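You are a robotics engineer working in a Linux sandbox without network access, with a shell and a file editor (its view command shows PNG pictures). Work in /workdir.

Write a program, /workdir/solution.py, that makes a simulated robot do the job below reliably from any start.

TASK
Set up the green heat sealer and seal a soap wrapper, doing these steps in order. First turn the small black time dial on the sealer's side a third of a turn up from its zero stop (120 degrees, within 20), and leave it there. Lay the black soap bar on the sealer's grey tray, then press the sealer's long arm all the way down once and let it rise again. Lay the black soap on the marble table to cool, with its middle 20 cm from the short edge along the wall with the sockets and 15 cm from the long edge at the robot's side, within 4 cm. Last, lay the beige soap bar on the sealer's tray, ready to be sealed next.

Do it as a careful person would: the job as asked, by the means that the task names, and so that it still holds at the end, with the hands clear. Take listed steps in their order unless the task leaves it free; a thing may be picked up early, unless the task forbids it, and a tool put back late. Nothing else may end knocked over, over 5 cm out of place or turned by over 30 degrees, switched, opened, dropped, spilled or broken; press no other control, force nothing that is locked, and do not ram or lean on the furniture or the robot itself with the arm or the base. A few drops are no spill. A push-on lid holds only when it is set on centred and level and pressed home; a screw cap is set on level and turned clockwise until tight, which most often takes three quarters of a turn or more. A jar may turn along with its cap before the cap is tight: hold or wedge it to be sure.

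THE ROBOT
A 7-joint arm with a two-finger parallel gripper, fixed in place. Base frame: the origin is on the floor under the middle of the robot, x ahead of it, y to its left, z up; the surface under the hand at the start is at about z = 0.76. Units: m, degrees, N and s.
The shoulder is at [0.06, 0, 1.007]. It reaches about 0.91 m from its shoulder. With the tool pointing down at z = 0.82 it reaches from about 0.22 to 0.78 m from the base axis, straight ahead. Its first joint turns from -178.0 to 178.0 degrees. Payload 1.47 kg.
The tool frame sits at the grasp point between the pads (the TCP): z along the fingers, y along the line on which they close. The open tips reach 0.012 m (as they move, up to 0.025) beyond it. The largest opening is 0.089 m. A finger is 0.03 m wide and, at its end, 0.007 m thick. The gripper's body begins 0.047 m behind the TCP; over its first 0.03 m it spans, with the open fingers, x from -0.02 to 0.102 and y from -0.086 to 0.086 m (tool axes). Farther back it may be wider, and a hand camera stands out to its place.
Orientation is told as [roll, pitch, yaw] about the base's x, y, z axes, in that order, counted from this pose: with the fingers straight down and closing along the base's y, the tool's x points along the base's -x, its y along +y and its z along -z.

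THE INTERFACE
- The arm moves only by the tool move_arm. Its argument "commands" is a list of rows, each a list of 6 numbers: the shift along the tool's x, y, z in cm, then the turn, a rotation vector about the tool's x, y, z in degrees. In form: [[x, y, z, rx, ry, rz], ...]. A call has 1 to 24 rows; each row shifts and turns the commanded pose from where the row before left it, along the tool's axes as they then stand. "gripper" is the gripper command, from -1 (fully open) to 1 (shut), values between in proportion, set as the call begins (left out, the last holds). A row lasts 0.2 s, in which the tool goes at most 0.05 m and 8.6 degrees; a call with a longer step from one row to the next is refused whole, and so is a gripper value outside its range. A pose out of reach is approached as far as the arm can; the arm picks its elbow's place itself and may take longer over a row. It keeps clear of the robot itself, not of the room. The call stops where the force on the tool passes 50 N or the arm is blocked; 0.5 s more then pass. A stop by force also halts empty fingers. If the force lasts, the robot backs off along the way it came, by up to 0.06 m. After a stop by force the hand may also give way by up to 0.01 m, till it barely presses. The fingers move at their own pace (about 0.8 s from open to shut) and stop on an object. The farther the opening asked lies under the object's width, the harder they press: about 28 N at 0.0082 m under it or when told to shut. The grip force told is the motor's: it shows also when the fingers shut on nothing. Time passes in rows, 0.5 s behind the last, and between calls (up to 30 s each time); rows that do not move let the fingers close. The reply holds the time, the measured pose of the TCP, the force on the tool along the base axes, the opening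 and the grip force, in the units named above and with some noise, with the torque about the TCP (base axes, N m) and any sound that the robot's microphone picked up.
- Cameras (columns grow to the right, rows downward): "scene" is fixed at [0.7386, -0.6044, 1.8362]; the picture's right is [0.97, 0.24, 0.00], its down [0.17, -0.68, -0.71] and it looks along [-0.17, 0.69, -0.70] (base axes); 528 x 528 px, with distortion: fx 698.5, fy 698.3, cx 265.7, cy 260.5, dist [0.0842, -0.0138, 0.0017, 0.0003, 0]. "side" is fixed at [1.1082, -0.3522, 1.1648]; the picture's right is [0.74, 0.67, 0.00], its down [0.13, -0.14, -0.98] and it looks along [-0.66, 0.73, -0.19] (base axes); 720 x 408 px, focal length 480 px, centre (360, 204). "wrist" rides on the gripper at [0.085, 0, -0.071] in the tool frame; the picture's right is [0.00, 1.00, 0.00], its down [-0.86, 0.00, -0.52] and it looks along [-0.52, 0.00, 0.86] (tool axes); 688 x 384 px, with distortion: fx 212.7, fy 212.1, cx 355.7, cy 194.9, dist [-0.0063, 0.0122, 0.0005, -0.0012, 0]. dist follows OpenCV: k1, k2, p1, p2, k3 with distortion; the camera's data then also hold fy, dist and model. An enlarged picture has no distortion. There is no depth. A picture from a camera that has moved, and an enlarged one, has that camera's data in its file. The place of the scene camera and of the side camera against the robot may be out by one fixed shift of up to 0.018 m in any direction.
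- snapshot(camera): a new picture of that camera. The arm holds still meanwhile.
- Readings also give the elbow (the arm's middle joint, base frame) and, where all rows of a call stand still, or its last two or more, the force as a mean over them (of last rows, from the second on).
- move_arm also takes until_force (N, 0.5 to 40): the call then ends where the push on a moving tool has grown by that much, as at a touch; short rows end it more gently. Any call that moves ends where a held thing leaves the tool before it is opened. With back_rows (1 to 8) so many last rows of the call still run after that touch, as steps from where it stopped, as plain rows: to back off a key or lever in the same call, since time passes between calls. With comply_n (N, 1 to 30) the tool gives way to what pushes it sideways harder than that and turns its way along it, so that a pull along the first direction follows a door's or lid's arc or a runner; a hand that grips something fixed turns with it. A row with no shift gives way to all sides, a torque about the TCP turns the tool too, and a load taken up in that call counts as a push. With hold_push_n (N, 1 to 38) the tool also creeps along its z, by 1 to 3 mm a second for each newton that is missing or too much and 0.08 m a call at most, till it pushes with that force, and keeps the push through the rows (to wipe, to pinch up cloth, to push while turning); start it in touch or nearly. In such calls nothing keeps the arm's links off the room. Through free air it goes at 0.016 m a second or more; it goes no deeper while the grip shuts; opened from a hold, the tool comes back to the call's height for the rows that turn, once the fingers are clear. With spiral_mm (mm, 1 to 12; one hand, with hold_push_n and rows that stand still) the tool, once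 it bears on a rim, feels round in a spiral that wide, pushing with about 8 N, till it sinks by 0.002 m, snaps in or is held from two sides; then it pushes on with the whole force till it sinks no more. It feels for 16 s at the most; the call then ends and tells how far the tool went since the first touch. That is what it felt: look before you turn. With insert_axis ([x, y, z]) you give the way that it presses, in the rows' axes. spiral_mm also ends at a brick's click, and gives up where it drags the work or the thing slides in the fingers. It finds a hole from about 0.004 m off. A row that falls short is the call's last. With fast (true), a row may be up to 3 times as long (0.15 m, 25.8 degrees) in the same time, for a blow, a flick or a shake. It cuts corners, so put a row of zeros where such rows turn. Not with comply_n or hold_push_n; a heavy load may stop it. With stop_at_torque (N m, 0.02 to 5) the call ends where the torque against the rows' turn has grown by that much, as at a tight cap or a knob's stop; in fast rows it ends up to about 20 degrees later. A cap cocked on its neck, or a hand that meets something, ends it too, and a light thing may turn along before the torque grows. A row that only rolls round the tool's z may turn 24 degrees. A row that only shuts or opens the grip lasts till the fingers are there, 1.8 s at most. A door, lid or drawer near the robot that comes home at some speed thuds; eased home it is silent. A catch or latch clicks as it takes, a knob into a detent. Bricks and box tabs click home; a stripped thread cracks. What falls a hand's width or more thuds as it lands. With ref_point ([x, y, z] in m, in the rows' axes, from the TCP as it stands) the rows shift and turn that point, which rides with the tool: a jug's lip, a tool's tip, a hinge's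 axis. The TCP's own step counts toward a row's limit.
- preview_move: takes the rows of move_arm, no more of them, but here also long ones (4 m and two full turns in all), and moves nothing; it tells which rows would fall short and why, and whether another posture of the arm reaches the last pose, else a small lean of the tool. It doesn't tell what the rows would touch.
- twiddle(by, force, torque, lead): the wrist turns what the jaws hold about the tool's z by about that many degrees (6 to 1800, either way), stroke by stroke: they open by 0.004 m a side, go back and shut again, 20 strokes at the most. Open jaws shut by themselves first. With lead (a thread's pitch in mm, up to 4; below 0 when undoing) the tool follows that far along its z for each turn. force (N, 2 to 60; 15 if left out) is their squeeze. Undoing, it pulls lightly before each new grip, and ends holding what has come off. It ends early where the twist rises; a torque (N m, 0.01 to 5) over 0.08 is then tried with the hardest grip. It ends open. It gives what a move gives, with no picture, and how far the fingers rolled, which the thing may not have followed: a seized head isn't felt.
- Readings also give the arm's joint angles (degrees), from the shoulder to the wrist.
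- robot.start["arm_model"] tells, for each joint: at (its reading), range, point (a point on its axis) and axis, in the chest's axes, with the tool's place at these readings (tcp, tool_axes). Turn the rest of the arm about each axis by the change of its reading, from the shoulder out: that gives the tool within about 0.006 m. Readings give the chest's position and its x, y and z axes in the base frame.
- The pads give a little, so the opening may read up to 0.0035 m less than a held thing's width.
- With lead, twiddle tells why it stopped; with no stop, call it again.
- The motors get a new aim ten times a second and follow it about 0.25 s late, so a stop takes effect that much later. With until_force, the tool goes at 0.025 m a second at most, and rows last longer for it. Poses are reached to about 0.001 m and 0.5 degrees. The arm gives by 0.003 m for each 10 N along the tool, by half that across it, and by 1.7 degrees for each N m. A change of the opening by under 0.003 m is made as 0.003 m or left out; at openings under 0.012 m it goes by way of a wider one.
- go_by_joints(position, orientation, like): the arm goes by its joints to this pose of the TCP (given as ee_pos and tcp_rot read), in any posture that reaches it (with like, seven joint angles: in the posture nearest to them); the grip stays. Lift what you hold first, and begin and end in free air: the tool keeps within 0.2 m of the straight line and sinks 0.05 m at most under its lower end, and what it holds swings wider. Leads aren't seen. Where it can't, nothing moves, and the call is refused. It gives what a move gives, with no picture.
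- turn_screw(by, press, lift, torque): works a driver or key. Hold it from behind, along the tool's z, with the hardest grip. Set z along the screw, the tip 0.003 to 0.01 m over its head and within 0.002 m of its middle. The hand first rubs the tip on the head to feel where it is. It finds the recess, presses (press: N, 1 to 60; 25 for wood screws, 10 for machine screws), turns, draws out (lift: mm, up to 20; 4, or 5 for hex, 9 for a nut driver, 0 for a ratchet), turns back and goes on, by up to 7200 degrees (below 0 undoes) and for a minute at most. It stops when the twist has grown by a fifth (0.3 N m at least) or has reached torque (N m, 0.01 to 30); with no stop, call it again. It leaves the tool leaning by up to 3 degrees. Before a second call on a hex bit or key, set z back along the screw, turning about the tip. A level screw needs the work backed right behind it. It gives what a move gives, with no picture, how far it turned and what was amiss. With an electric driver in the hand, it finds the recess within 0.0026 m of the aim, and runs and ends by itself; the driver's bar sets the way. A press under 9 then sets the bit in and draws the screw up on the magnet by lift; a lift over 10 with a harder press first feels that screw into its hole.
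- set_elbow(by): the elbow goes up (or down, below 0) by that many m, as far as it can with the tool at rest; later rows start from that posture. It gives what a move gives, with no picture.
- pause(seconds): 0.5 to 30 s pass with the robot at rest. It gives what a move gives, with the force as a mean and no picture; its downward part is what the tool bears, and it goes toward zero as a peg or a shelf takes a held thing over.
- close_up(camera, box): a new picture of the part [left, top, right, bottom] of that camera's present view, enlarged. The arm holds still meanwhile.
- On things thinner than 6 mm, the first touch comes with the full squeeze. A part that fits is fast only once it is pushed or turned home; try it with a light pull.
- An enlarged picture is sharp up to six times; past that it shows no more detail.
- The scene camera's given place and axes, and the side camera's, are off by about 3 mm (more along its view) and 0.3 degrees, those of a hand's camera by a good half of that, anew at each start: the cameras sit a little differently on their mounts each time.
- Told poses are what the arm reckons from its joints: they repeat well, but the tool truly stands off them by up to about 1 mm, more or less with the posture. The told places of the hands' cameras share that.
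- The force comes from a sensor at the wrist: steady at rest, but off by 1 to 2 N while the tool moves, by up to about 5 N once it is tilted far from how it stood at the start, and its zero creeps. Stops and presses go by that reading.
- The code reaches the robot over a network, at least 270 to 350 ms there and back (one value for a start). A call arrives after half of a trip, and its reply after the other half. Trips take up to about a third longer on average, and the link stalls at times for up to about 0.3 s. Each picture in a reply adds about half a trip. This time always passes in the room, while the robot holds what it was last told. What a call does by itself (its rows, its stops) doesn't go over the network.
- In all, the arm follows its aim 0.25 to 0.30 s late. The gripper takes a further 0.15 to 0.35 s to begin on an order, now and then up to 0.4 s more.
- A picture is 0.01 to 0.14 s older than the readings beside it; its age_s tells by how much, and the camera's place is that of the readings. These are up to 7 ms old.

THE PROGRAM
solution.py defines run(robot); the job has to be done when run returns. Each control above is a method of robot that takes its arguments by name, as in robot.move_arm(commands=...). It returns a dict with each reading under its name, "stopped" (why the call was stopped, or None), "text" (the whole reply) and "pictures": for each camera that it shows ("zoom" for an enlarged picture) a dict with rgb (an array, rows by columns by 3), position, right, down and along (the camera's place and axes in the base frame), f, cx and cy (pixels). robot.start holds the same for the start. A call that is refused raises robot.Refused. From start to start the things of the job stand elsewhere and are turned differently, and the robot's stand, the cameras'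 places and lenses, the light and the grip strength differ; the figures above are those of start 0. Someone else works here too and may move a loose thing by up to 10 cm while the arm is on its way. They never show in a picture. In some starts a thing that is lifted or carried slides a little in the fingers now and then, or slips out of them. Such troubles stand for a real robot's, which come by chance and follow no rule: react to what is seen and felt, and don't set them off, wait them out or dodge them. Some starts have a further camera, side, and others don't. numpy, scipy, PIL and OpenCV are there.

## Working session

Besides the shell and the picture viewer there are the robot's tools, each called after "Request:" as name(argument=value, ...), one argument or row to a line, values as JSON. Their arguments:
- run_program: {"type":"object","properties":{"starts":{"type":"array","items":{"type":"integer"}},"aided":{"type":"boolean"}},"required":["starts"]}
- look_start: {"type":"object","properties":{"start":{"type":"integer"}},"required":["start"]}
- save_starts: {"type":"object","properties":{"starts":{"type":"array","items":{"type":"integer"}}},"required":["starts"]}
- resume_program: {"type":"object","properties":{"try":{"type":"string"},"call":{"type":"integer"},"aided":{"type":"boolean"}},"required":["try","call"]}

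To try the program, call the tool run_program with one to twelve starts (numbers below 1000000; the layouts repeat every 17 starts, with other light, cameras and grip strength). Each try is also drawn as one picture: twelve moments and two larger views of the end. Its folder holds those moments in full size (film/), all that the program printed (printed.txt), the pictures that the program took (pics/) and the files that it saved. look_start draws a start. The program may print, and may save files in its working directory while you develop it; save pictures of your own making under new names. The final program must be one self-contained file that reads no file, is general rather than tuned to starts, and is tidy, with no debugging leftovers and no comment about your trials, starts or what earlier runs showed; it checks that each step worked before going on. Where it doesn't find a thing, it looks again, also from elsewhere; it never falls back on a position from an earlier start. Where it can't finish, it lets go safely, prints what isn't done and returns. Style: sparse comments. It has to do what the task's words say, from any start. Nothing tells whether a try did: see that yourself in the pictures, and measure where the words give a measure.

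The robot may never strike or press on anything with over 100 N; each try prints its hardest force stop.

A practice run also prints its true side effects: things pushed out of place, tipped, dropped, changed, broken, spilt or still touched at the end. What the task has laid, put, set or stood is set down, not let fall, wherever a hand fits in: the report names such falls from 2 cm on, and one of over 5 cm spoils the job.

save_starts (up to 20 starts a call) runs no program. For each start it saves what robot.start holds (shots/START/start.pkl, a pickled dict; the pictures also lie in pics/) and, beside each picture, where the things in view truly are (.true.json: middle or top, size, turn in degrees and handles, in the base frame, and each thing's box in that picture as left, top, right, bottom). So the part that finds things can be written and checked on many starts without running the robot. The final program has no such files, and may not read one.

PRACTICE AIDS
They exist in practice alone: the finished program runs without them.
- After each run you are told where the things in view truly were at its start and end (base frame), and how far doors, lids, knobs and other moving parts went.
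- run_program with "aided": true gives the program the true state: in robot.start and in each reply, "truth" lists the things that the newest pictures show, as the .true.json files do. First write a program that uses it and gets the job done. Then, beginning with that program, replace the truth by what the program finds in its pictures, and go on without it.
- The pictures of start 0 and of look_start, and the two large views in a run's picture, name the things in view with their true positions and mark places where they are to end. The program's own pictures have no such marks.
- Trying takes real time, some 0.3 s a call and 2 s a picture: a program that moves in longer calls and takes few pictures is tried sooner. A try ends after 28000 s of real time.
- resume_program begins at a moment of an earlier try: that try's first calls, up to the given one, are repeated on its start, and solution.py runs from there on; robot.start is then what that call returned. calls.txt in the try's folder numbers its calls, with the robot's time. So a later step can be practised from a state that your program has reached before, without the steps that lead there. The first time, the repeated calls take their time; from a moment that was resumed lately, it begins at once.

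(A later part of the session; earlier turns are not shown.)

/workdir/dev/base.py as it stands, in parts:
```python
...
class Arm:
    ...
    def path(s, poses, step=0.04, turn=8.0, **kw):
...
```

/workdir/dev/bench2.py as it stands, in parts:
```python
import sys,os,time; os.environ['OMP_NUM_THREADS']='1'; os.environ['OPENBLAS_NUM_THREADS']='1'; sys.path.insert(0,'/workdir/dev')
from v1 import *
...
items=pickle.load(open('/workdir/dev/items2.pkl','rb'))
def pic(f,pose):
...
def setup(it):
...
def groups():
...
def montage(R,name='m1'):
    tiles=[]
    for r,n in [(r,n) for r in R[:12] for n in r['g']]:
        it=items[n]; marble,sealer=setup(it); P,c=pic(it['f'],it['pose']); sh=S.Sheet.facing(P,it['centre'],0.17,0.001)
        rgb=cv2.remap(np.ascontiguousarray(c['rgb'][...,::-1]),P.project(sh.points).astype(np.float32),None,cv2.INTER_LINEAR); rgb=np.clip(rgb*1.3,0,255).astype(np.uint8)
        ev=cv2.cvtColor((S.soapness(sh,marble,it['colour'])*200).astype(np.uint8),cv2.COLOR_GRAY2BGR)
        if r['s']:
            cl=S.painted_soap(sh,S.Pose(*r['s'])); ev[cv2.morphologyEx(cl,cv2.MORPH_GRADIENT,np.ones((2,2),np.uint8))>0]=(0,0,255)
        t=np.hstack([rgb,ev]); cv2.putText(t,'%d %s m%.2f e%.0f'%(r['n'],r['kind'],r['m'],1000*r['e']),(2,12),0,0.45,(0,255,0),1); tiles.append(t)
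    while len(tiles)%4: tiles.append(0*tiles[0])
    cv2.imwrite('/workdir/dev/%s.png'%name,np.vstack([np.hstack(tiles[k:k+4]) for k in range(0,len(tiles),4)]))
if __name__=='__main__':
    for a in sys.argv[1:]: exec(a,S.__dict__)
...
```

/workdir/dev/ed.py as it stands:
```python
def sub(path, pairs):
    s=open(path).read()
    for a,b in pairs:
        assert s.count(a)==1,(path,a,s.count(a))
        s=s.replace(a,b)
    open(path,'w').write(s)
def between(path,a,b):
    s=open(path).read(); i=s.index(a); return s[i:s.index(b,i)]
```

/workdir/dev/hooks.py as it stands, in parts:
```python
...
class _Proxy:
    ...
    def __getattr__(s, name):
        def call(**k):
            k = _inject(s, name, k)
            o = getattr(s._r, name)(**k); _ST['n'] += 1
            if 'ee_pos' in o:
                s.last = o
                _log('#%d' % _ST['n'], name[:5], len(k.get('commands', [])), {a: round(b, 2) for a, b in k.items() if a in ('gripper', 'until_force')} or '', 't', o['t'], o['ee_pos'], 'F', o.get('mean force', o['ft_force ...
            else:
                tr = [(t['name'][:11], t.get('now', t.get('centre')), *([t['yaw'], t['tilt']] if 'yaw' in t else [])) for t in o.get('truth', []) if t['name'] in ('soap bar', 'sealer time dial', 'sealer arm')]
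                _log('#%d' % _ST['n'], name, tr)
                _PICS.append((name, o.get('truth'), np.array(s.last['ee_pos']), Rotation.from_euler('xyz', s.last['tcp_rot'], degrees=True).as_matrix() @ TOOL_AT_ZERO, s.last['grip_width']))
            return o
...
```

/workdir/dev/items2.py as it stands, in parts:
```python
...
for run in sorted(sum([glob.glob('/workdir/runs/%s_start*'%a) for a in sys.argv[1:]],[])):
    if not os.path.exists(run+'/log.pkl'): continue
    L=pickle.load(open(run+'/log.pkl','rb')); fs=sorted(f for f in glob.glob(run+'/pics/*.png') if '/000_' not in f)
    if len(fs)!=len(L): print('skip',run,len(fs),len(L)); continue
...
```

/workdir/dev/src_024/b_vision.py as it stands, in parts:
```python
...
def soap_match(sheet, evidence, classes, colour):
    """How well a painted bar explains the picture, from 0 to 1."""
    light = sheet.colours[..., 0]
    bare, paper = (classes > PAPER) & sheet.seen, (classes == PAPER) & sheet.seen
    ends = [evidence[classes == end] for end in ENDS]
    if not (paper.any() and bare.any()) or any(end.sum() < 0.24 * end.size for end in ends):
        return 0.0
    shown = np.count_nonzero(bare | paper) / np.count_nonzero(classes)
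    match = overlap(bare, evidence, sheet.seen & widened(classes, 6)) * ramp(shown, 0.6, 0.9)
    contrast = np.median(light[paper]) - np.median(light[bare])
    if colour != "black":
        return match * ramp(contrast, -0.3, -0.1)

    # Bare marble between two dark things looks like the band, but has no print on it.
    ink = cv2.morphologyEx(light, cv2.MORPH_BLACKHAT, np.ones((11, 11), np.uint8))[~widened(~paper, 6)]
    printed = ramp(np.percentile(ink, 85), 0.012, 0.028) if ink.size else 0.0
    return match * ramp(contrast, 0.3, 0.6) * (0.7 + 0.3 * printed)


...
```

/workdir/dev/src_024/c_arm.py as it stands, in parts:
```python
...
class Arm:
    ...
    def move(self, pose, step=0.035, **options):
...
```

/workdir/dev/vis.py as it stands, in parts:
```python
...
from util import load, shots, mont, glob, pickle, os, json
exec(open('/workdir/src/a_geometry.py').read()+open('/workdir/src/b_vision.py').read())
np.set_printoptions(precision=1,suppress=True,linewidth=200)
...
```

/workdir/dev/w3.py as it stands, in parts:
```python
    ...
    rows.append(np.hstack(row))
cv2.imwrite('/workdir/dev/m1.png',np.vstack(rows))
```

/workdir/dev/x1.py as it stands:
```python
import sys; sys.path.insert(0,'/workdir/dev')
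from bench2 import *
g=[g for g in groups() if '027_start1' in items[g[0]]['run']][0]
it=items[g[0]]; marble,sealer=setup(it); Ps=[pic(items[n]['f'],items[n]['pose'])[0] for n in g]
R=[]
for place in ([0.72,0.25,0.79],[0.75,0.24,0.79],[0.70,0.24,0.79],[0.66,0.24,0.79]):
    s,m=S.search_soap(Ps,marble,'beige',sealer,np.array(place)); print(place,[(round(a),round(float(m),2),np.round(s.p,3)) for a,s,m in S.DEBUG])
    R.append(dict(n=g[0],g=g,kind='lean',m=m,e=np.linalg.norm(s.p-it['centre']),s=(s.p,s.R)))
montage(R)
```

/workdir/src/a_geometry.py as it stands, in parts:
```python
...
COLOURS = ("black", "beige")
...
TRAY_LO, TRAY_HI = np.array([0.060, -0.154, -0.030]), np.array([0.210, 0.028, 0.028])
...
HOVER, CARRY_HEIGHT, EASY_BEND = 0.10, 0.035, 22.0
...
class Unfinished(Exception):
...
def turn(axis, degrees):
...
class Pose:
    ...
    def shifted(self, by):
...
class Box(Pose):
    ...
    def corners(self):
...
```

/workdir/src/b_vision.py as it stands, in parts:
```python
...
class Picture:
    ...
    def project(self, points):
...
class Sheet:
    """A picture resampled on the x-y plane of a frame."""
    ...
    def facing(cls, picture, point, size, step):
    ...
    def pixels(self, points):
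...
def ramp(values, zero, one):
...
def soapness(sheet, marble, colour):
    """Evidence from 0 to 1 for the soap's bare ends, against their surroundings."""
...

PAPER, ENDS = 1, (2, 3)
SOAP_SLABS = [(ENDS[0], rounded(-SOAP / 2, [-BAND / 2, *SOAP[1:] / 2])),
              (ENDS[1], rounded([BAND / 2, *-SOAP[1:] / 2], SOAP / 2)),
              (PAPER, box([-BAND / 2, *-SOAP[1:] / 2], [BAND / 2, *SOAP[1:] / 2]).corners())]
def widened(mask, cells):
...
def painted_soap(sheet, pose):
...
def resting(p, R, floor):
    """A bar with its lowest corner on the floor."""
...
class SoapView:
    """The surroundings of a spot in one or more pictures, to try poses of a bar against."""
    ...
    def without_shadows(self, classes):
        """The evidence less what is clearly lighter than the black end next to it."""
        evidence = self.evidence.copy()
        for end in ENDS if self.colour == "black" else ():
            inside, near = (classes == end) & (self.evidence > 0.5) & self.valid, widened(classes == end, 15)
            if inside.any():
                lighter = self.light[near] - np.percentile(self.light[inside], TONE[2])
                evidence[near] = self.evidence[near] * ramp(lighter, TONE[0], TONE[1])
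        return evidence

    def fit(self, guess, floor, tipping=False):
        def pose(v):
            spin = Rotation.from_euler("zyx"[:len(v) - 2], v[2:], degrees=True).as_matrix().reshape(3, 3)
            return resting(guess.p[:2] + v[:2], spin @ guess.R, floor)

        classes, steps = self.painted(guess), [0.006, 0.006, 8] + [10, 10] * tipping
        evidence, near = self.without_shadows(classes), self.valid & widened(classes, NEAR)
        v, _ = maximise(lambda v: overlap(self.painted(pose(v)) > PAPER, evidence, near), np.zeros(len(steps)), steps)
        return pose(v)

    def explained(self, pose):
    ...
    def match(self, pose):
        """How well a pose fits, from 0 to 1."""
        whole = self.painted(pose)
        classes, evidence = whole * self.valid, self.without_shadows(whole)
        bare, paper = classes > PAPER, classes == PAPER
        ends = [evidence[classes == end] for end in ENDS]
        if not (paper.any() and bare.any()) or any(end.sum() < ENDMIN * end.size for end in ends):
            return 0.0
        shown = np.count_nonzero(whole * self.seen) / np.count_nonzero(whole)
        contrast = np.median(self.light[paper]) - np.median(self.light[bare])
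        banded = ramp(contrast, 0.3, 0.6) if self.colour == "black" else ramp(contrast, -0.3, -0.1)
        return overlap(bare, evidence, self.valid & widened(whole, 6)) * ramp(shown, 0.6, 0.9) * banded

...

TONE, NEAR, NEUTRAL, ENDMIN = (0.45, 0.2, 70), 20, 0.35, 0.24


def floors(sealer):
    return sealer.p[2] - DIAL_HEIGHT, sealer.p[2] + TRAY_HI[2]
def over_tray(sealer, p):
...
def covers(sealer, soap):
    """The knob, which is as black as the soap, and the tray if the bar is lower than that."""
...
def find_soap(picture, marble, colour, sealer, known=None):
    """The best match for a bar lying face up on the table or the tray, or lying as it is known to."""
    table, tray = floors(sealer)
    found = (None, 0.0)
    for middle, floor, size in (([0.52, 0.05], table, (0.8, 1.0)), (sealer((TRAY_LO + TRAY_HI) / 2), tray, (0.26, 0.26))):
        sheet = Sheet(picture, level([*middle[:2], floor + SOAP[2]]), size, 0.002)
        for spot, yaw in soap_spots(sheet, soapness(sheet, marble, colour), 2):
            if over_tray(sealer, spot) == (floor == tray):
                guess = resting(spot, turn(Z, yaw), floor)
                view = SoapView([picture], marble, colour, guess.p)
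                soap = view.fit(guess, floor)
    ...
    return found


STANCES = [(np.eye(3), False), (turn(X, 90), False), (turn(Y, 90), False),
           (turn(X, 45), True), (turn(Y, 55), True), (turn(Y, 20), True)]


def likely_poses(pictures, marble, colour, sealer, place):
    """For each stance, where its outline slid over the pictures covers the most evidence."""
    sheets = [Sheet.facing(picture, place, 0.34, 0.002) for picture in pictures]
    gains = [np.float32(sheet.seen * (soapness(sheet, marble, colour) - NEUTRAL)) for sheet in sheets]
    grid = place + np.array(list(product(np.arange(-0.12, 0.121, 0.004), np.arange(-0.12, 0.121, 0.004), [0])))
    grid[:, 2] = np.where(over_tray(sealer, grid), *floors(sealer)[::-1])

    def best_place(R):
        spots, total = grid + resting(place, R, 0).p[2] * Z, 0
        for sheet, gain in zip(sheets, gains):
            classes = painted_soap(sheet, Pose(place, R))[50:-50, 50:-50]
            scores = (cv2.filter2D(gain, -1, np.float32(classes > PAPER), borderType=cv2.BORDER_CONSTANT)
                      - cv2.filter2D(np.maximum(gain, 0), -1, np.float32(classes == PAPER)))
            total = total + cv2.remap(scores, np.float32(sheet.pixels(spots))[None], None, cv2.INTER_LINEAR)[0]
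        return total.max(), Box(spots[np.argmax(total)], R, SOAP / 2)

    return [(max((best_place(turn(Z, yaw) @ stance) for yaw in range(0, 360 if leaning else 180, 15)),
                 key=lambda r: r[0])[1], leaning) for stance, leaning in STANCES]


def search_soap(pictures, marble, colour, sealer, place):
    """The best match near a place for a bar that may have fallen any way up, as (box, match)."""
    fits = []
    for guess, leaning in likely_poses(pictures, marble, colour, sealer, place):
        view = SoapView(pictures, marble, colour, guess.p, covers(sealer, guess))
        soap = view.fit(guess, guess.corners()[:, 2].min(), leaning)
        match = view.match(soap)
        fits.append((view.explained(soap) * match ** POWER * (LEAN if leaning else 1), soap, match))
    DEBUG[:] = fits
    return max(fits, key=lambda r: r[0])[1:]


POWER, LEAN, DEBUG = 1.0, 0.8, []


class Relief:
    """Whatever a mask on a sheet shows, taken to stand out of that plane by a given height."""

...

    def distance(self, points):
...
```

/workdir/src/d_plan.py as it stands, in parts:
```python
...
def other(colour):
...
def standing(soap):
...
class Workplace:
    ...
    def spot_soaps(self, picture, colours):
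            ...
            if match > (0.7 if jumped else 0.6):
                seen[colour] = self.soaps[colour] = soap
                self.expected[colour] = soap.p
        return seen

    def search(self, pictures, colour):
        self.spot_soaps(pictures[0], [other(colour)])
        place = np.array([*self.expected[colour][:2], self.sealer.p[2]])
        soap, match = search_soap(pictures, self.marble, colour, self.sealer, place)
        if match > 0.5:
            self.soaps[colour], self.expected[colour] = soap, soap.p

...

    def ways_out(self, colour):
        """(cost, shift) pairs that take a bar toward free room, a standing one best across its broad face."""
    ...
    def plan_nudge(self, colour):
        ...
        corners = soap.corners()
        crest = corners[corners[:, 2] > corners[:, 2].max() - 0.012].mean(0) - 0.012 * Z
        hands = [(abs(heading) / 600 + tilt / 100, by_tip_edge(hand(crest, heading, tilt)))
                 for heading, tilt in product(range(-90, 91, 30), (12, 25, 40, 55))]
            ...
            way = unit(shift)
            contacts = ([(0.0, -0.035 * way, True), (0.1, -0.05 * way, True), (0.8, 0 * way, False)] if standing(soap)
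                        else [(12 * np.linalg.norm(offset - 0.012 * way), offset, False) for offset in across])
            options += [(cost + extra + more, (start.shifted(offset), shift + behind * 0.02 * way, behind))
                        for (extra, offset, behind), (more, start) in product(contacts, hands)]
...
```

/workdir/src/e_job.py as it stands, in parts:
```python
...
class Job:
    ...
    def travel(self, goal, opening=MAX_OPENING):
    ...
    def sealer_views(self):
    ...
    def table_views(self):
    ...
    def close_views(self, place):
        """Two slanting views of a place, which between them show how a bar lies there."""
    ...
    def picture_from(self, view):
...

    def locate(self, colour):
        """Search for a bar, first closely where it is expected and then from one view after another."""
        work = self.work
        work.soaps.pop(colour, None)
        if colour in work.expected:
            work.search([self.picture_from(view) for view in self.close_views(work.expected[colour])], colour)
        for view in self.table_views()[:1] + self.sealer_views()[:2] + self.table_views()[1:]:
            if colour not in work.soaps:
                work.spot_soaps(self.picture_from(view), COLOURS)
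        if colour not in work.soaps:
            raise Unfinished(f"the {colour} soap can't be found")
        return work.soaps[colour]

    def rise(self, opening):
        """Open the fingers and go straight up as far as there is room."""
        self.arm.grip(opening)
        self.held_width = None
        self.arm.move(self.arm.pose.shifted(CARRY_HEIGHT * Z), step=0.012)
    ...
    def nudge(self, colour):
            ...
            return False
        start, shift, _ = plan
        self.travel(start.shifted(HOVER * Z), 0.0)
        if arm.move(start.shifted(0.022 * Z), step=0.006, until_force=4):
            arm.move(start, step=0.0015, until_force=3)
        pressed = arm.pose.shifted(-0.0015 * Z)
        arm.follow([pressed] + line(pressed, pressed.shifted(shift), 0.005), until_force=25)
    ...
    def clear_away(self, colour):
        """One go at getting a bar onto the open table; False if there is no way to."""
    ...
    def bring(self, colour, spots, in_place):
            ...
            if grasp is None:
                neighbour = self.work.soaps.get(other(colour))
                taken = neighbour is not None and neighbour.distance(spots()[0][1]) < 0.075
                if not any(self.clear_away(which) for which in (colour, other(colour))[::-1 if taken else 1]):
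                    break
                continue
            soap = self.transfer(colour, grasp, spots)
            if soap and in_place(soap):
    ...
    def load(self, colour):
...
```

```bash
cd /workdir && python - <<'E'
import sys; sys.path.insert(0,'dev')
from ed import *
V,P,J='src/b_vision.py','src/d_plan.py','src/e_job.py'
sub(V,[('''        shown = np.count_nonzero(whole * self.seen) / np.count_nonzero(whole)
''','''        shown = len(self.sheets) * np.count_nonzero(whole * self.seen) / np.count_nonzero(whole)
'''),(between(V,'STANCES = ','def search_soap'),'''STANCES = [(np.eye(3), False), (turn(X, 90), False), (turn(Y, 90), False),
           (turn(X, 45), True), (turn(Y, 20), True), (turn(Y, 45), True), (turn(Y, 70), True)]


def likely_poses(pictures, marble, colour, sealer, place):
    """For each stance and floor, where the bar's outline slid over the pictures covers the most evidence."""
    sheets = [Sheet.facing(picture, place, 0.34, 0.002) for picture in pictures]
    gains = [np.float32(sheet.seen * (soapness(sheet, marble, colour) - NEUTRAL)) for sheet in sheets]
    steps = np.arange(-0.12, 0.121, 0.004)
    grid = place + np.array(list(product(steps, steps, [0])))
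    high = over_tray(sealer, grid)
    grid[:, 2] = np.where(high, *floors(sealer)[::-1])

    def scores(R):
        spots, total = grid + resting(place, R, 0).p[2] * Z, 0
        for sheet, gain in zip(sheets, gains):
            classes = painted_soap(sheet, Pose(place, R))[50:-50, 50:-50]
            covered = (cv2.filter2D(gain, -1, np.float32(classes > PAPER), borderType=cv2.BORDER_CONSTANT)
                       - cv2.filter2D(np.maximum(gain, 0), -1, np.float32(classes == PAPER)))
            total = total + cv2.remap(covered, np.float32(sheet.pixels(spots))[None], None, cv2.INTER_LINEAR)[0]
        return total

    for stance, leaning in STANCES:
        turns = [turn(Z, yaw) @ stance for yaw in range(0, 360 if leaning else 180, 15)]
        totals = np.array([scores(R) for R in turns])
        for cells in filter(np.any, [~high] if leaning else [~high, high]):
            k, cell = np.unravel_index(np.argmax(np.where(cells, totals, -np.inf)), totals.shape)
            yield resting(grid[cell], turns[k], grid[cell, 2]), leaning


''')])
sub(P,[('''                seen[colour] = self.soaps[colour] = soap
                self.expected[colour] = soap.p
''','''                seen[colour] = self.soaps[colour] = soap
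            if colour in seen or not known and match > 0.25:
                self.expected[colour] = soap.p
'''),
('''.mean(0) - 0.012 * Z
''','''.mean(0)
'''),
('''            contacts = ([(0.0, -0.035 * way, True), (0.1, -0.05 * way, True), (0.8, 0 * way, False)] if standing(soap)
                        else [(12 * np.linalg.norm(offset - 0.012 * way), offset, False) for offset in across])
''','''            if standing(soap):
                contacts = [(0.8, 0 * way, False)] + [(2 * back, -back * way - 0.012 * Z, True) for back in (0.035, 0.05)]
            else:
                contacts = [(12 * np.linalg.norm(offset - 0.012 * way), offset, False) for offset in across]
''')])
sub(J,[(between(J,'    def locate(','    def rise('),'''    def locate(self, colour):
        """Search for a bar: closely wherever it is expected or glimpsed, else from one wide view after another."""
        work, searched = self.work, []
        work.soaps.pop(colour, None)
        views = self.table_views()[:1] + self.sealer_views()[:2] + self.table_views()[1:]
        while colour not in work.soaps:
            place = work.expected.get(colour)
            if place is not None and all(np.linalg.norm(place - old) > 0.03 for old in searched):
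                searched.append(place)
                work.search([self.picture_from(view) for view in self.close_views(place)], colour)
            elif views:
                work.spot_soaps(self.picture_from(views.pop(0)), COLOURS)
            else:
                raise Unfinished(f"the {colour} soap can't be found")
        return work.soaps[colour]

'''),
('''        start, shift, _ = plan
        self.travel(start.shifted(HOVER * Z), 0.0)
        if arm.move(start.shifted(0.022 * Z), step=0.006, until_force=4):
            arm.move(start, step=0.0015, until_force=3)
''','''        start, shift, behind = plan
        lowest = start if behind else start.shifted(-0.012 * Z)
        self.travel(start.shifted(HOVER * Z), 0.0)
        if arm.move(lowest.shifted(0.022 * Z), step=0.006, until_force=4):
            arm.move(lowest, step=0.0015, until_force=3)
'''),
('''                neighbour = self.work.soaps.get(other(colour))
                taken = neighbour is not None and neighbour.distance(spots()[0][1]) < 0.075
                if not any(self.clear_away(which) for which in (colour, other(colour))[::-1 if taken else 1]):
                    break
                continue
''','''                if not any(map(self.clear_away, self.work.to_shift(colour, spots()[0][1]))):
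                    break
                continue
''')])
sub(P,[('''    def ways_out(self, colour):''','''    def to_shift(self, colour, spot):
        """Which bars to try moving, in turn, when this one can't be taken straight to the spot."""
        neighbour = self.soaps.get(other(colour))
        if neighbour is None:
            return [colour]
        if neighbour.distance(spot) < 0.075:
            return [other(colour), colour]
        return [colour, other(colour)] if neighbour.distance(self.soaps[colour].p) < 0.10 else [colour]

    def ways_out(self, colour):''')])
E
./build.sh dev/hooks.py dev/drops.py; python dev/x1.py | cut -c1-400; python dev/bench2.py; python dev/n1.py 0 120 nook nook hinge tray
```

```text
1535 solution.py
[0.72, 0.25, 0.79] [(0, 0.0, array([0.63 , 0.27 , 0.772])), (0, 0.0, array([0.701, 0.248, 0.83 ])), (0, 0.0, array([0.685, 0.279, 0.787])), (0, 0.0, array([0.693, 0.253, 0.845])), (0, 0.0, array([0.671, 0.243, 0.8  ])), (0, 0.0, array([0.662, 0.23 , 0.858])), (0, 0.0, array([0.689, 0.253, 0.804])), (1359, 0.85, array([0.661, 0.243, 0.802])), (1736, 0.85, array([0.662, 0.243, 0.803])), (1681, 0.85,
[0.75, 0.24, 0.79] [(0, 0.0, array([0.63 , 0.282, 0.772])), (0, 0.0, array([0.701, 0.244, 0.83 ])), (0, 0.0, array([0.683, 0.282, 0.787])), (0, 0.0, array([0.693, 0.253, 0.845])), (0, 0.0, array([0.67 , 0.242, 0.8  ])), (0, 0.0, array([0.663, 0.229, 0.858])), (0, 0.0, array([0.679, 0.276, 0.804])), (0, 0.0, array([0.687, 0.263, 0.807])), (0, 0.0, array([0.683, 0.248, 0.805])), (1692, 0.85, array([
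[0.7, 0.24, 0.79] [(0, 0.0, array([0.631, 0.274, 0.772])), (0, 0.0, array([0.7  , 0.248, 0.83 ])), (0, 0.0, array([0.682, 0.287, 0.787])), (0, 0.0, array([0.692, 0.252, 0.845])), (0, 0.0, array([0.67 , 0.242, 0.8  ])), (177, 0.37, array([0.658, 0.238, 0.858])), (1390, 0.86, array([0.661, 0.242, 0.802])), (0, 0.0, array([0.651, 0.255, 0.807])), (1721, 0.84, array([0.662, 0.242, 0.802])), (0, 0.0, a
[0.66, 0.24, 0.79] [(0, 0.0, array([0.63 , 0.272, 0.772])), (0, 0.0, array([0.7  , 0.248, 0.83 ])), (0, 0.0, array([0.634, 0.252, 0.787])), (0, 0.0, array([0.692, 0.254, 0.845])), (0, 0.0, array([0.67 , 0.242, 0.8  ])), (154, 0.36, array([0.661, 0.235, 0.858])), (0, 0.0, array([0.651, 0.237, 0.803])), (1382, 0.85, array([0.661, 0.242, 0.802])), (1731, 0.85, array([0.661, 0.243, 0.803])), (1675, 0.
('beige', 'lean') n 1 right 1 match [0.85 0.85 0.85] err [4. 4.]
('black', 'edge') n 14 right 14 match [0.73 0.76 0.77] err [2. 4.]
('black', 'end') n 2 right 2 match [0.81 0.82 0.82] err [1. 2.]
('black', 'flat') n 11 right 11 match [0.74 0.83 0.85] err [3. 4.]
('black', 'flip') n 20 right 20 match [0.72 0.77 0.79] err [3. 5.]
('black', 'lean') n 2 right 2 match [0.77 0.77 0.77] err [4. 4.]
('black', 'tray') n 6 right 6 match [0.75 0.78 0.79] err [2. 3.]
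time [1.783 2.013]
Counter({(np.str_('tray'), np.str_('flat'), 1): 19, (np.str_('nook'), np.str_('edge'), 2): 13, (np.str_('hinge'), np.str_('end'), 2): 13, (np.str_('nook'), np.str_('flat'), 2): 12, (np.str_('hinge'), np.str_('flat'), 1): 10, (np.str_('tray'), np.str_('flat'), 2): 8, (np.str_('nook'), np.str_('flat'), 1): 8, (np.str_('nook'), np.str_('end'), 2): 8, (np.str_('hinge'), np.str_('flat'), 2): 5, (np.str_('nook'), np.str_('end'), 3): 5, (np.str_('tray'), np.str_('edge'), 2): 5, (np.str_('hinge'), np.str_('edge'), 2): 5, (np.str_('nook'), np.str_('edge'), 3): 4, (np.str_('hinge'), np.str_('edge'), 3): 2, (np.str_('nook'), np.str_('end'), 4): 1, (np.str_('tray'), np.str_('edge'), 3): 1})
time [0.95 2.01 3.8 ]
14 7 nook end [ 0.044 -0.041] 40 ['B-165/60', 'T-90/40', 'T-149/70', 'grip'] 2.2
81 8 nook flat [ 0.066 -0.078] 166 ['NOPLAN ways=43'] 0.3
```

```bash
cd /workdir && cat > dev/x2.py <<'E'
import sys; sys.path.insert(0,'/workdir/dev')
from bench2 import *
def others(it):
    L=pickle.load(open(it['run']+'/log.pkl','rb')); fs=sorted(f for f in glob.glob(it['run']+'/pics/*.png') if '/000_' not in f)
    k=fs.index(it['f']); return [np.array(t['centre']) for l in L[max(k-6,0):k+3] for t in (l[1] or []) if t['name']=='soap bar']
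def neg(a):
    g,seed=a; it=items[g[0]]; marble,sealer=setup(it); Ps=[pic(items[n]['f'],items[n]['pose'])[0] for n in g]; rng=np.random.default_rng(seed*1000+g[0])
    colour=S.COLOURS[seed%2]
    place=it['centre']+np.r_[rng.uniform(-0.25,0.25),rng.uniform(-0.35,0.25),0] if seed>1 else it['centre'].copy(); place[2]=0.79
    if seed<2 and colour==it['colour']: return None
    s,m=S.search_soap(Ps,marble,colour,sealer,place)
    d=min(np.linalg.norm(s.p-c) for c in others(it)+[it['centre']])
    real=np.linalg.norm(s.p-it['centre'])<0.015 if colour==it['colour'] else d<0.015 and np.linalg.norm(s.p-it['centre'])>0.03
    return None if real else dict(n=g[0],g=g,colour=colour,m=float(m),e=np.linalg.norm(s.p-it['centre']),s=(s.p,s.R),d=d)
if __name__=='__main__':
    with Pool(2) as p: R=[r for r in p.map(neg,[(g,s) for g in groups() for s in range(6)],4) if r]
    R.sort(key=lambda r:-r['m']); print(len(R))
    for r in R[:16]: print(r['n'],r['colour'],round(r['m'],2),r['s'][0],round(r['d'],3),round(r['s'][1][2,2],2))
    tiles=[]
    for r,n in [(r,n) for r in R[:8] for n in r['g']]:
        it=items[n]; marble,sealer=setup(it); P,c=pic(it['f'],it['pose']); sh=S.Sheet.facing(P,r['s'][0],0.17,0.001)
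        rgb=cv2.remap(np.ascontiguousarray(c['rgb'][...,::-1]),P.project(sh.points).astype(np.float32),None,cv2.INTER_LINEAR); rgb=np.clip(rgb*1.3,0,255).astype(np.uint8)
        ev=cv2.cvtColor((S.soapness(sh,marble,r['colour'])*200).astype(np.uint8),cv2.COLOR_GRAY2BGR)
        cl=S.painted_soap(sh,S.Pose(*r['s'])); ev[cv2.morphologyEx(cl,cv2.MORPH_GRADIENT,np.ones((2,2),np.uint8))>0]=(0,0,255)
        t=np.hstack([rgb,ev]); cv2.putText(t,'%d %s m%.2f'%(r['n'],r['colour'],r['m']),(2,12),0,0.45,(0,255,0),1); tiles.append(t)
    cv2.imwrite('/workdir/dev/m1.png',np.vstack([np.hstack(tiles[k:k+4]) for k in range(0,len(tiles),4)]))
E
timeout 560 python dev/x2.py
```

```text
213
283 black 0.73 [0.679 0.282 0.798] 0.065 0.74
468 black 0.66 [0.683 0.296 0.794] 0.069 0.84
563 beige 0.6 [0.558 0.174 0.787] 0.024 0.0
539 black 0.53 [0.671 0.18  0.772] 0.059 1.0
612 black 0.52 [0.609 0.507 0.809] 0.316 0.15
478 beige 0.5 [0.33  0.113 0.795] 0.024 -0.13
516 beige 0.49 [0.481 0.039 0.787] 0.026 0.0
490 black 0.49 [0.638 0.227 0.783] 0.016 -0.97
511 black 0.46 [0.75  0.233 0.845] 0.016 0.0
586 beige 0.44 [0.56  0.138 0.8  ] 0.027 0.0
298 black 0.43 [0.806 0.067 0.779] 0.227 0.99
283 beige 0.43 [0.478 0.217 0.801] 0.038 0.05
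384 black 0.42 [0.805 0.108 0.858] 0.199 0.0
575 beige 0.41 [0.558 0.199 0.801] 0.04 0.13
328 black 0.41 [0.808 0.044 0.804] 0.244 0.43
565 beige 0.41 [0.515 0.153 0.8  ] 0.045 0.0
```

View /workdir/dev/m1.png

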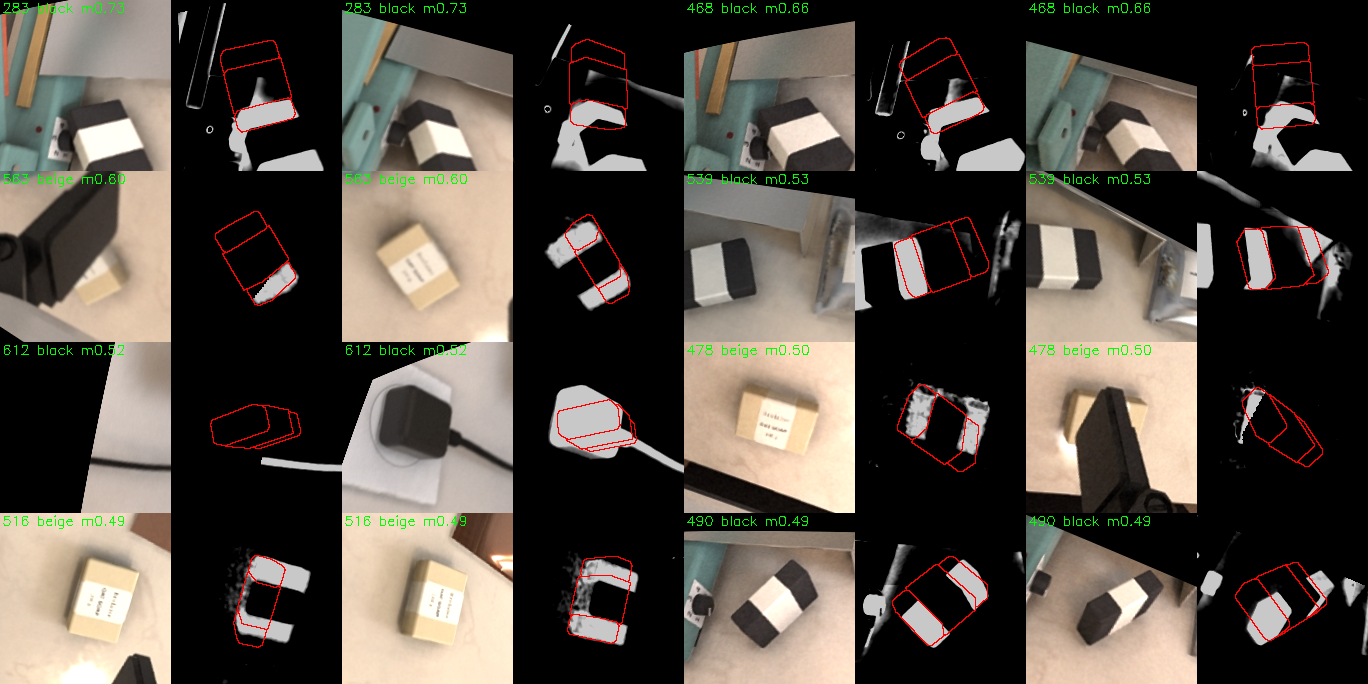

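```bash
cd /workdir && python - <<'E'
import sys; sys.path.insert(0,'dev')
from ed import *
V,P,J='src/b_vision.py','src/d_plan.py','src/e_job.py'
sub(V,[(between(V,'def search_soap','class Relief'),'''def search_soap(pictures, marble, colour, sealer, place):
    """The best match near a place for a bar that may have fallen any way up, as (box, match)."""
    fits = []
    for _ in range(2):
        for guess, leaning in likely_poses(pictures, marble, colour, sealer, np.array([*place[:2], sealer.p[2]])):
            view = SoapView(pictures, marble, colour, guess.p, covers(sealer, guess))
            soap = view.fit(guess, guess.corners()[:, 2].min(), leaning)
            match = view.match(soap)
            fits.append((view.explained(soap) * match * (0.8 if leaning else 1), soap, match))
        _, soap, match = max(fits, key=lambda r: r[0])
        if np.abs(soap.p - place)[:2].max() < 0.06:
            break
        place = soap.p
    return soap, match


'''),
('''

TONE, NEAR, NEUTRAL, ENDMIN = (0.45, 0.2, 70), 20, 0.35, 0.24
''','\n'),
('np.percentile(self.light[inside], TONE[2])','np.percentile(self.light[inside], 70)'),
('ramp(lighter, TONE[0], TONE[1])','ramp(lighter, 0.45, 0.2)'),
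('widened(classes, NEAR)','widened(classes, 20)'),
('ENDMIN * end.size','0.24 * end.size'),
('''PAPER, ENDS = 1, (2, 3)
''','''PAPER, ENDS = 1, (2, 3)
NEUTRAL = 0.35  # evidence that speaks neither for nor against a bare end
'''),
('''    for middle, floor, size in (([0.52, 0.05], table, (0.8, 1.0)), (sealer((TRAY_LO + TRAY_HI) / 2), tray, (0.26, 0.26))):
''','''    areas = [([0.52, 0.05], table, (0.8, 1.0)), (sealer((TRAY_LO + TRAY_HI) / 2), tray, (0.26, 0.26))]
    for middle, floor, size in areas:
''')])
sub(P,[('''        place = np.array([*self.expected[colour][:2], self.sealer.p[2]])
        soap, match = search_soap(pictures, self.marble, colour, self.sealer, place)
        if match > 0.5:
''','''        soap, match = search_soap(pictures, self.marble, colour, self.sealer, self.expected[colour])
        if match > 0.6:
'''),
('''                contacts = [(0.8, 0 * way, False)] + [(2 * back, -back * way - 0.012 * Z, True) for back in (0.035, 0.05)]
''','''                contacts = [(2 * back, -back * way - 0.012 * Z, True) for back in (0.035, 0.05)] + [(0.8, 0, False)]
''')])
E
./build.sh dev/hooks.py dev/drops.py; awk 'length>120{print FILENAME": "FNR}' src/*.py; timeout 560 python dev/x2.py | head -8
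```

```text
1535 solution.py
165
579 black 0.84 [0.714 0.176 0.787] 0.026 0.0
511 beige 0.55 [0.493 0.026 0.794] 0.027 -0.86
612 black 0.52 [0.609 0.507 0.809] 0.316 0.15
264 black 0.44 [0.487 0.537 0.8  ] 0.39 0.0
298 black 0.43 [0.806 0.067 0.779] 0.227 0.99
110 black 0.42 [0.488 0.534 0.8  ] 0.185 0.0
384 black 0.42 [0.805 0.108 0.858] 0.199 0.0
```

```bash
cd /workdir && (python dev/bench.py black p1; python dev/bench.py beige p1) 2>&1 | cut -c1-200 | tail -40; python dev/bench2.py; cat dev/w1.py | head -30
```

```text
table near 135 found 135 match pct5/25/50 [0.73 0.74 0.81] err mm 50/95/max [1.6 3.8 4.5] yaw [0.6 4.2 6. ]
table far 64 found 64 match pct5/25/50 [0.82 0.84 0.86] err mm 50/95/max [3.1 5.8 6.7] yaw [0.7 1.5 1.9]
tray 105 found 105 match pct5/25/50 [0.82 0.85 0.87] err mm 50/95/max [1.9 3.8 4.1] yaw [0.4 1.2 2.6]
false [('009_start11/056', 0.6, np.float64(0.032), np.float64(0.61)), ('009_start2/057', 0.57, np.float64(0.035), np.float64(0.61)), ('009_start2/101', 0.58, np.float64(0.035), np.float64(0.53)), ('00
missed []
table near 98 found 98 match pct5/25/50 [0.74 0.79 0.82] err mm 50/95/max [ 2.1  5.1 17.5] yaw [0.5 2.8 7.8]
table far 60 found 60 match pct5/25/50 [0.74 0.79 0.8 ] err mm 50/95/max [2.5 6.2 9.4] yaw [0.5 1.9 5.5]
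tray 129 found 129 match pct5/25/50 [0.79 0.81 0.82] err mm 50/95/max [1.2 3.1 4.8] yaw [0.3 1.1 1.4]
false [('009_start2/122', 0.69, np.float64(0.025), np.float64(0.59)), ('009_start2/142', 0.61, np.float64(0.036), np.float64(0.55)), ('009_start2/163', 0.6, np.float64(0.037), np.float64(0.56)), ('009
missed []
('beige', 'lean') n 1 right 1 match [0.85 0.85 0.85] err [4. 4.]
('black', 'edge') n 14 right 14 match [0.73 0.76 0.77] err [2. 4.]
('black', 'end') n 2 right 2 match [0.81 0.82 0.82] err [1. 2.]
('black', 'flat') n 11 right 11 match [0.74 0.83 0.85] err [3. 4.]
('black', 'flip') n 20 right 20 match [0.72 0.77 0.79] err [3. 5.]
('black', 'lean') n 2 right 2 match [0.77 0.77 0.77] err [4. 4.]
('black', 'tray') n 6 right 6 match [0.75 0.78 0.79] err [2. 3.]
time [1.545 3.256]
import sys; sys.path.insert(0,'/workdir/dev')
from v1 import *
np.set_printoptions(precision=3,suppress=True,linewidth=200)
CAM=np.array([[0,1,0],[-0.857,0,-0.515],[-0.515,0,0.857]])
def clean_pics(run,opening=0.089):
    calls=[l.split() for l in open(run+'/calls.txt')]
    idx=[int(c[0]) for c in calls if c[3] in('snapshot','close_up')]
    fs=sorted(f for f in glob.glob(run+'/pics/*.png') if not os.path.basename(f).startswith('000_'))
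    out={}
    for k,f in zip(idx,fs):
        if 'zoom' in f: continue
        c=json.load(open(f.replace('.png','.json'))); c['rgb']=cv2.imread(f)[...,::-1]
        A=np.array([c['right'],c['down'],c['along']]); R=A.T@CAM; u,_,v=np.linalg.svd(R); R=u@v
        tool=S.Pose(np.array(c['position'])-R@[0.085,0,-0.071],R)
        out[k]=(S.Picture(c,tool,opening),c,tool)
    return out
def d(b):
    if b is None: return None
    return (b.p, np.round(np.abs(b.R[2]),2), round(S.bearing(b.R[:,0])))
if __name__=='__main__':
    P=clean_pics('/workdir/runs/024_start5322'); first=P[min(P)][0]
    marble=S.marble_colour(first,[0.42,0.03,0.76]); sealer,_=S.find_sealer(first,marble); print(sealer.p)
    rows=[]; spot=np.array([0.629,0.245,0.788])
    for k in (79,81,83,85,87,89,91,95):
        pic,c,tool=P[k]; s,m=S.find_soap(pic,marble,'black',sealer); s2,m2=S.fit_soap(pic,marble,'black',spot,53,0.76)
        print(k,tool.p,d(s),round(m,2),'| seeded',d(s2),round(m2,2))
        sh=S.Sheet.facing(pic,spot,0.17,0.001); px=pic.project(sh.points).astype(np.float32)
        rgb=cv2.remap(np.ascontiguousarray(c['rgb'][...,::-1]),px,None,cv2.INTER_LINEAR)
        g=lambda a:cv2.cvtColor(np.clip(a*255,0,255).astype(np.uint8),cv2.COLOR_GRAY2BGR)
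        T=S.Pose(spot,S.turn(S.Z,53)@S.turn(S.X,90))
```

```bash
cd /workdir && cat dev/bench.py | head -50; python - <<'E'
import pickle,numpy as np
for c in ('black','beige'):
  for tag in ('base','n1','o1','p1'):
    try: R=pickle.load(open(f'/workdir/dev/res_{c}_{tag}.pkl','rb'))
    except Exception as e: print(e); continue
    print(c,tag,len(R),R[0] if tag=='p1' else '')
E
grep -n "false" -r dev/bench.py
```

```text
import sys,os; os.environ['OMP_NUM_THREADS']='1'; os.environ['OPENBLAS_NUM_THREADS']='1'; sys.path.insert(0,'/workdir/dev')
from v1 import *
from multiprocessing import Pool
cv2.setNumThreads(1)
items=pickle.load(open('/workdir/dev/items.pkl','rb'))
colour=sys.argv[1]; tag=sys.argv[2]
if len(sys.argv)>3: exec(open(sys.argv[3]).read(),S.__dict__)
def pic(it):
    run,f,truth,p,R,w=it
    c=json.load(open(f.replace('.png','.json'))); c['rgb']=cv2.imread(f)[...,::-1]
    return S.Picture(c,S.Pose(p,R),w)
def dorun(run):
    its=[i for i in items if i[0]==run]; marble=S.marble_colour(pic(its[0]),[0.42,0.03,0.76])
    sealer=S.level([t for t in its[0][2] if t['name']=='sealer time dial'][0]['pivot'])
    bars=[t for t in its[0][2] if t['name']=='soap bar']; last={'black':np.array(bars[0]['centre']),'beige':np.array(bars[-1]['centre'])}
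    out=[]
    for it in its:
        P=pic(it); bars=[t for t in it[2] if t['name']=='soap bar']; mine=None
        if len(bars)==2: mine=bars[colour=='beige']; last={'black':np.array(bars[0]['centre']),'beige':np.array(bars[1]['centre'])}
        elif bars:
            c=np.array(bars[0]['centre']); k=min(last,key=lambda k:np.linalg.norm(last[k]-c)); last[k]=c
            mine=bars[0] if k==colour else None
        vis=0;d=0
        if mine:
            b=S.Box(np.array(mine['centre']),S.turn(S.Z,mine['yaw']),S.SOAP/2); px=P.project(b.samples(0.01))
            ok=np.all((px>=0)&(px<P.size-1),1); q=np.clip(px,0,P.size-1).astype(int)
            vis=(ok&(P.open_view[q[:,1],q[:,0]]>0)).mean(); d=np.linalg.norm(b.p-P.eye)
        s,m=S.find_soap(P,marble,colour,sealer)
        e=np.linalg.norm(s.p-mine['centre']) if (s is not None and mine) else 1
        ey=abs(S.wrap(S.bearing(s.R[:,0])-mine['yaw'],180)) if (s is not None and mine) else 0
        out.append((it[1],vis,d,float(m),e,ey,mine['centre'] if mine else None,None if s is None else s.p))
    return out
if __name__=='__main__':
    with Pool(2) as p: res=sum(p.map(dorun,sorted({i[0] for i in items}),1),[])
    pickle.dump(res,open('/workdir/dev/res_%s_%s.pkl'%(colour,tag),'wb'))
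    for nm,sel in (('table near',lambda r:r[6][2]<0.78 and r[2]<0.3),('table far',lambda r:r[6][2]<0.78 and r[2]>=0.3),('tray',lambda r:abs(r[6][2]-0.83)<0.002)):
        a=np.array([r[3:6] for r in res if r[1]>0.95 and sel(r)]); g=a[a[:,0]>0.6]
        print(nm,len(a),'found',len(g),'match pct5/25/50',np.round(np.percentile(a[:,0],[5,25,50]),2),'err mm 50/95/max',np.round(1000*np.percentile(g[:,1],[50,95,100]),1),'yaw',np.round(np.percentile(g[:,2],[50,95,100]),1))
    print('false',[(r[0][14:-10].replace('/pics',''),round(r[3],2),round(r[4],3),round(r[1],2)) for r in res if r[3]>0.55 and r[4]>0.02])
    print('missed',[(r[0][14:-10].replace('/pics',''),round(r[3],2),round(r[2],2)) for r in res if r[3]<0.6 and r[1]>0.95][:60])
black base 746 
black n1 746 
black o1 746 
black p1 746 ('/workdir/runs/009_start11/pics/004_wrist.png', np.float64(1.0), np.float64(0.5179761094876868), 0.8363149078580866, np.float64(0.003024354075361384), 0.04253061523473889, [0.549, 0.014, 0.772], array([0.54804066, 0.01686817, 0.772     ]))
beige base 746 
beige n1 746 
beige o1 746 
beige p1 746 ('/workdir/runs/009_start11/pics/004_wrist.png', np.float64(1.0), np.float64(0.5430094382236832), 0.8048520475052263, np.float64(0.0011103107991456843), 0.7363327087700497, [0.552, 0.193, 0.772], array([0.55167381, 0.19406131, 0.772     ]))
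39:    print('false',[(r[0][14:-10].replace('/pics',''),round(r[3],2),round(r[4],3),round(r[1],2)) for r in res if r[3]>0.55 and r[4]>0.02])
```

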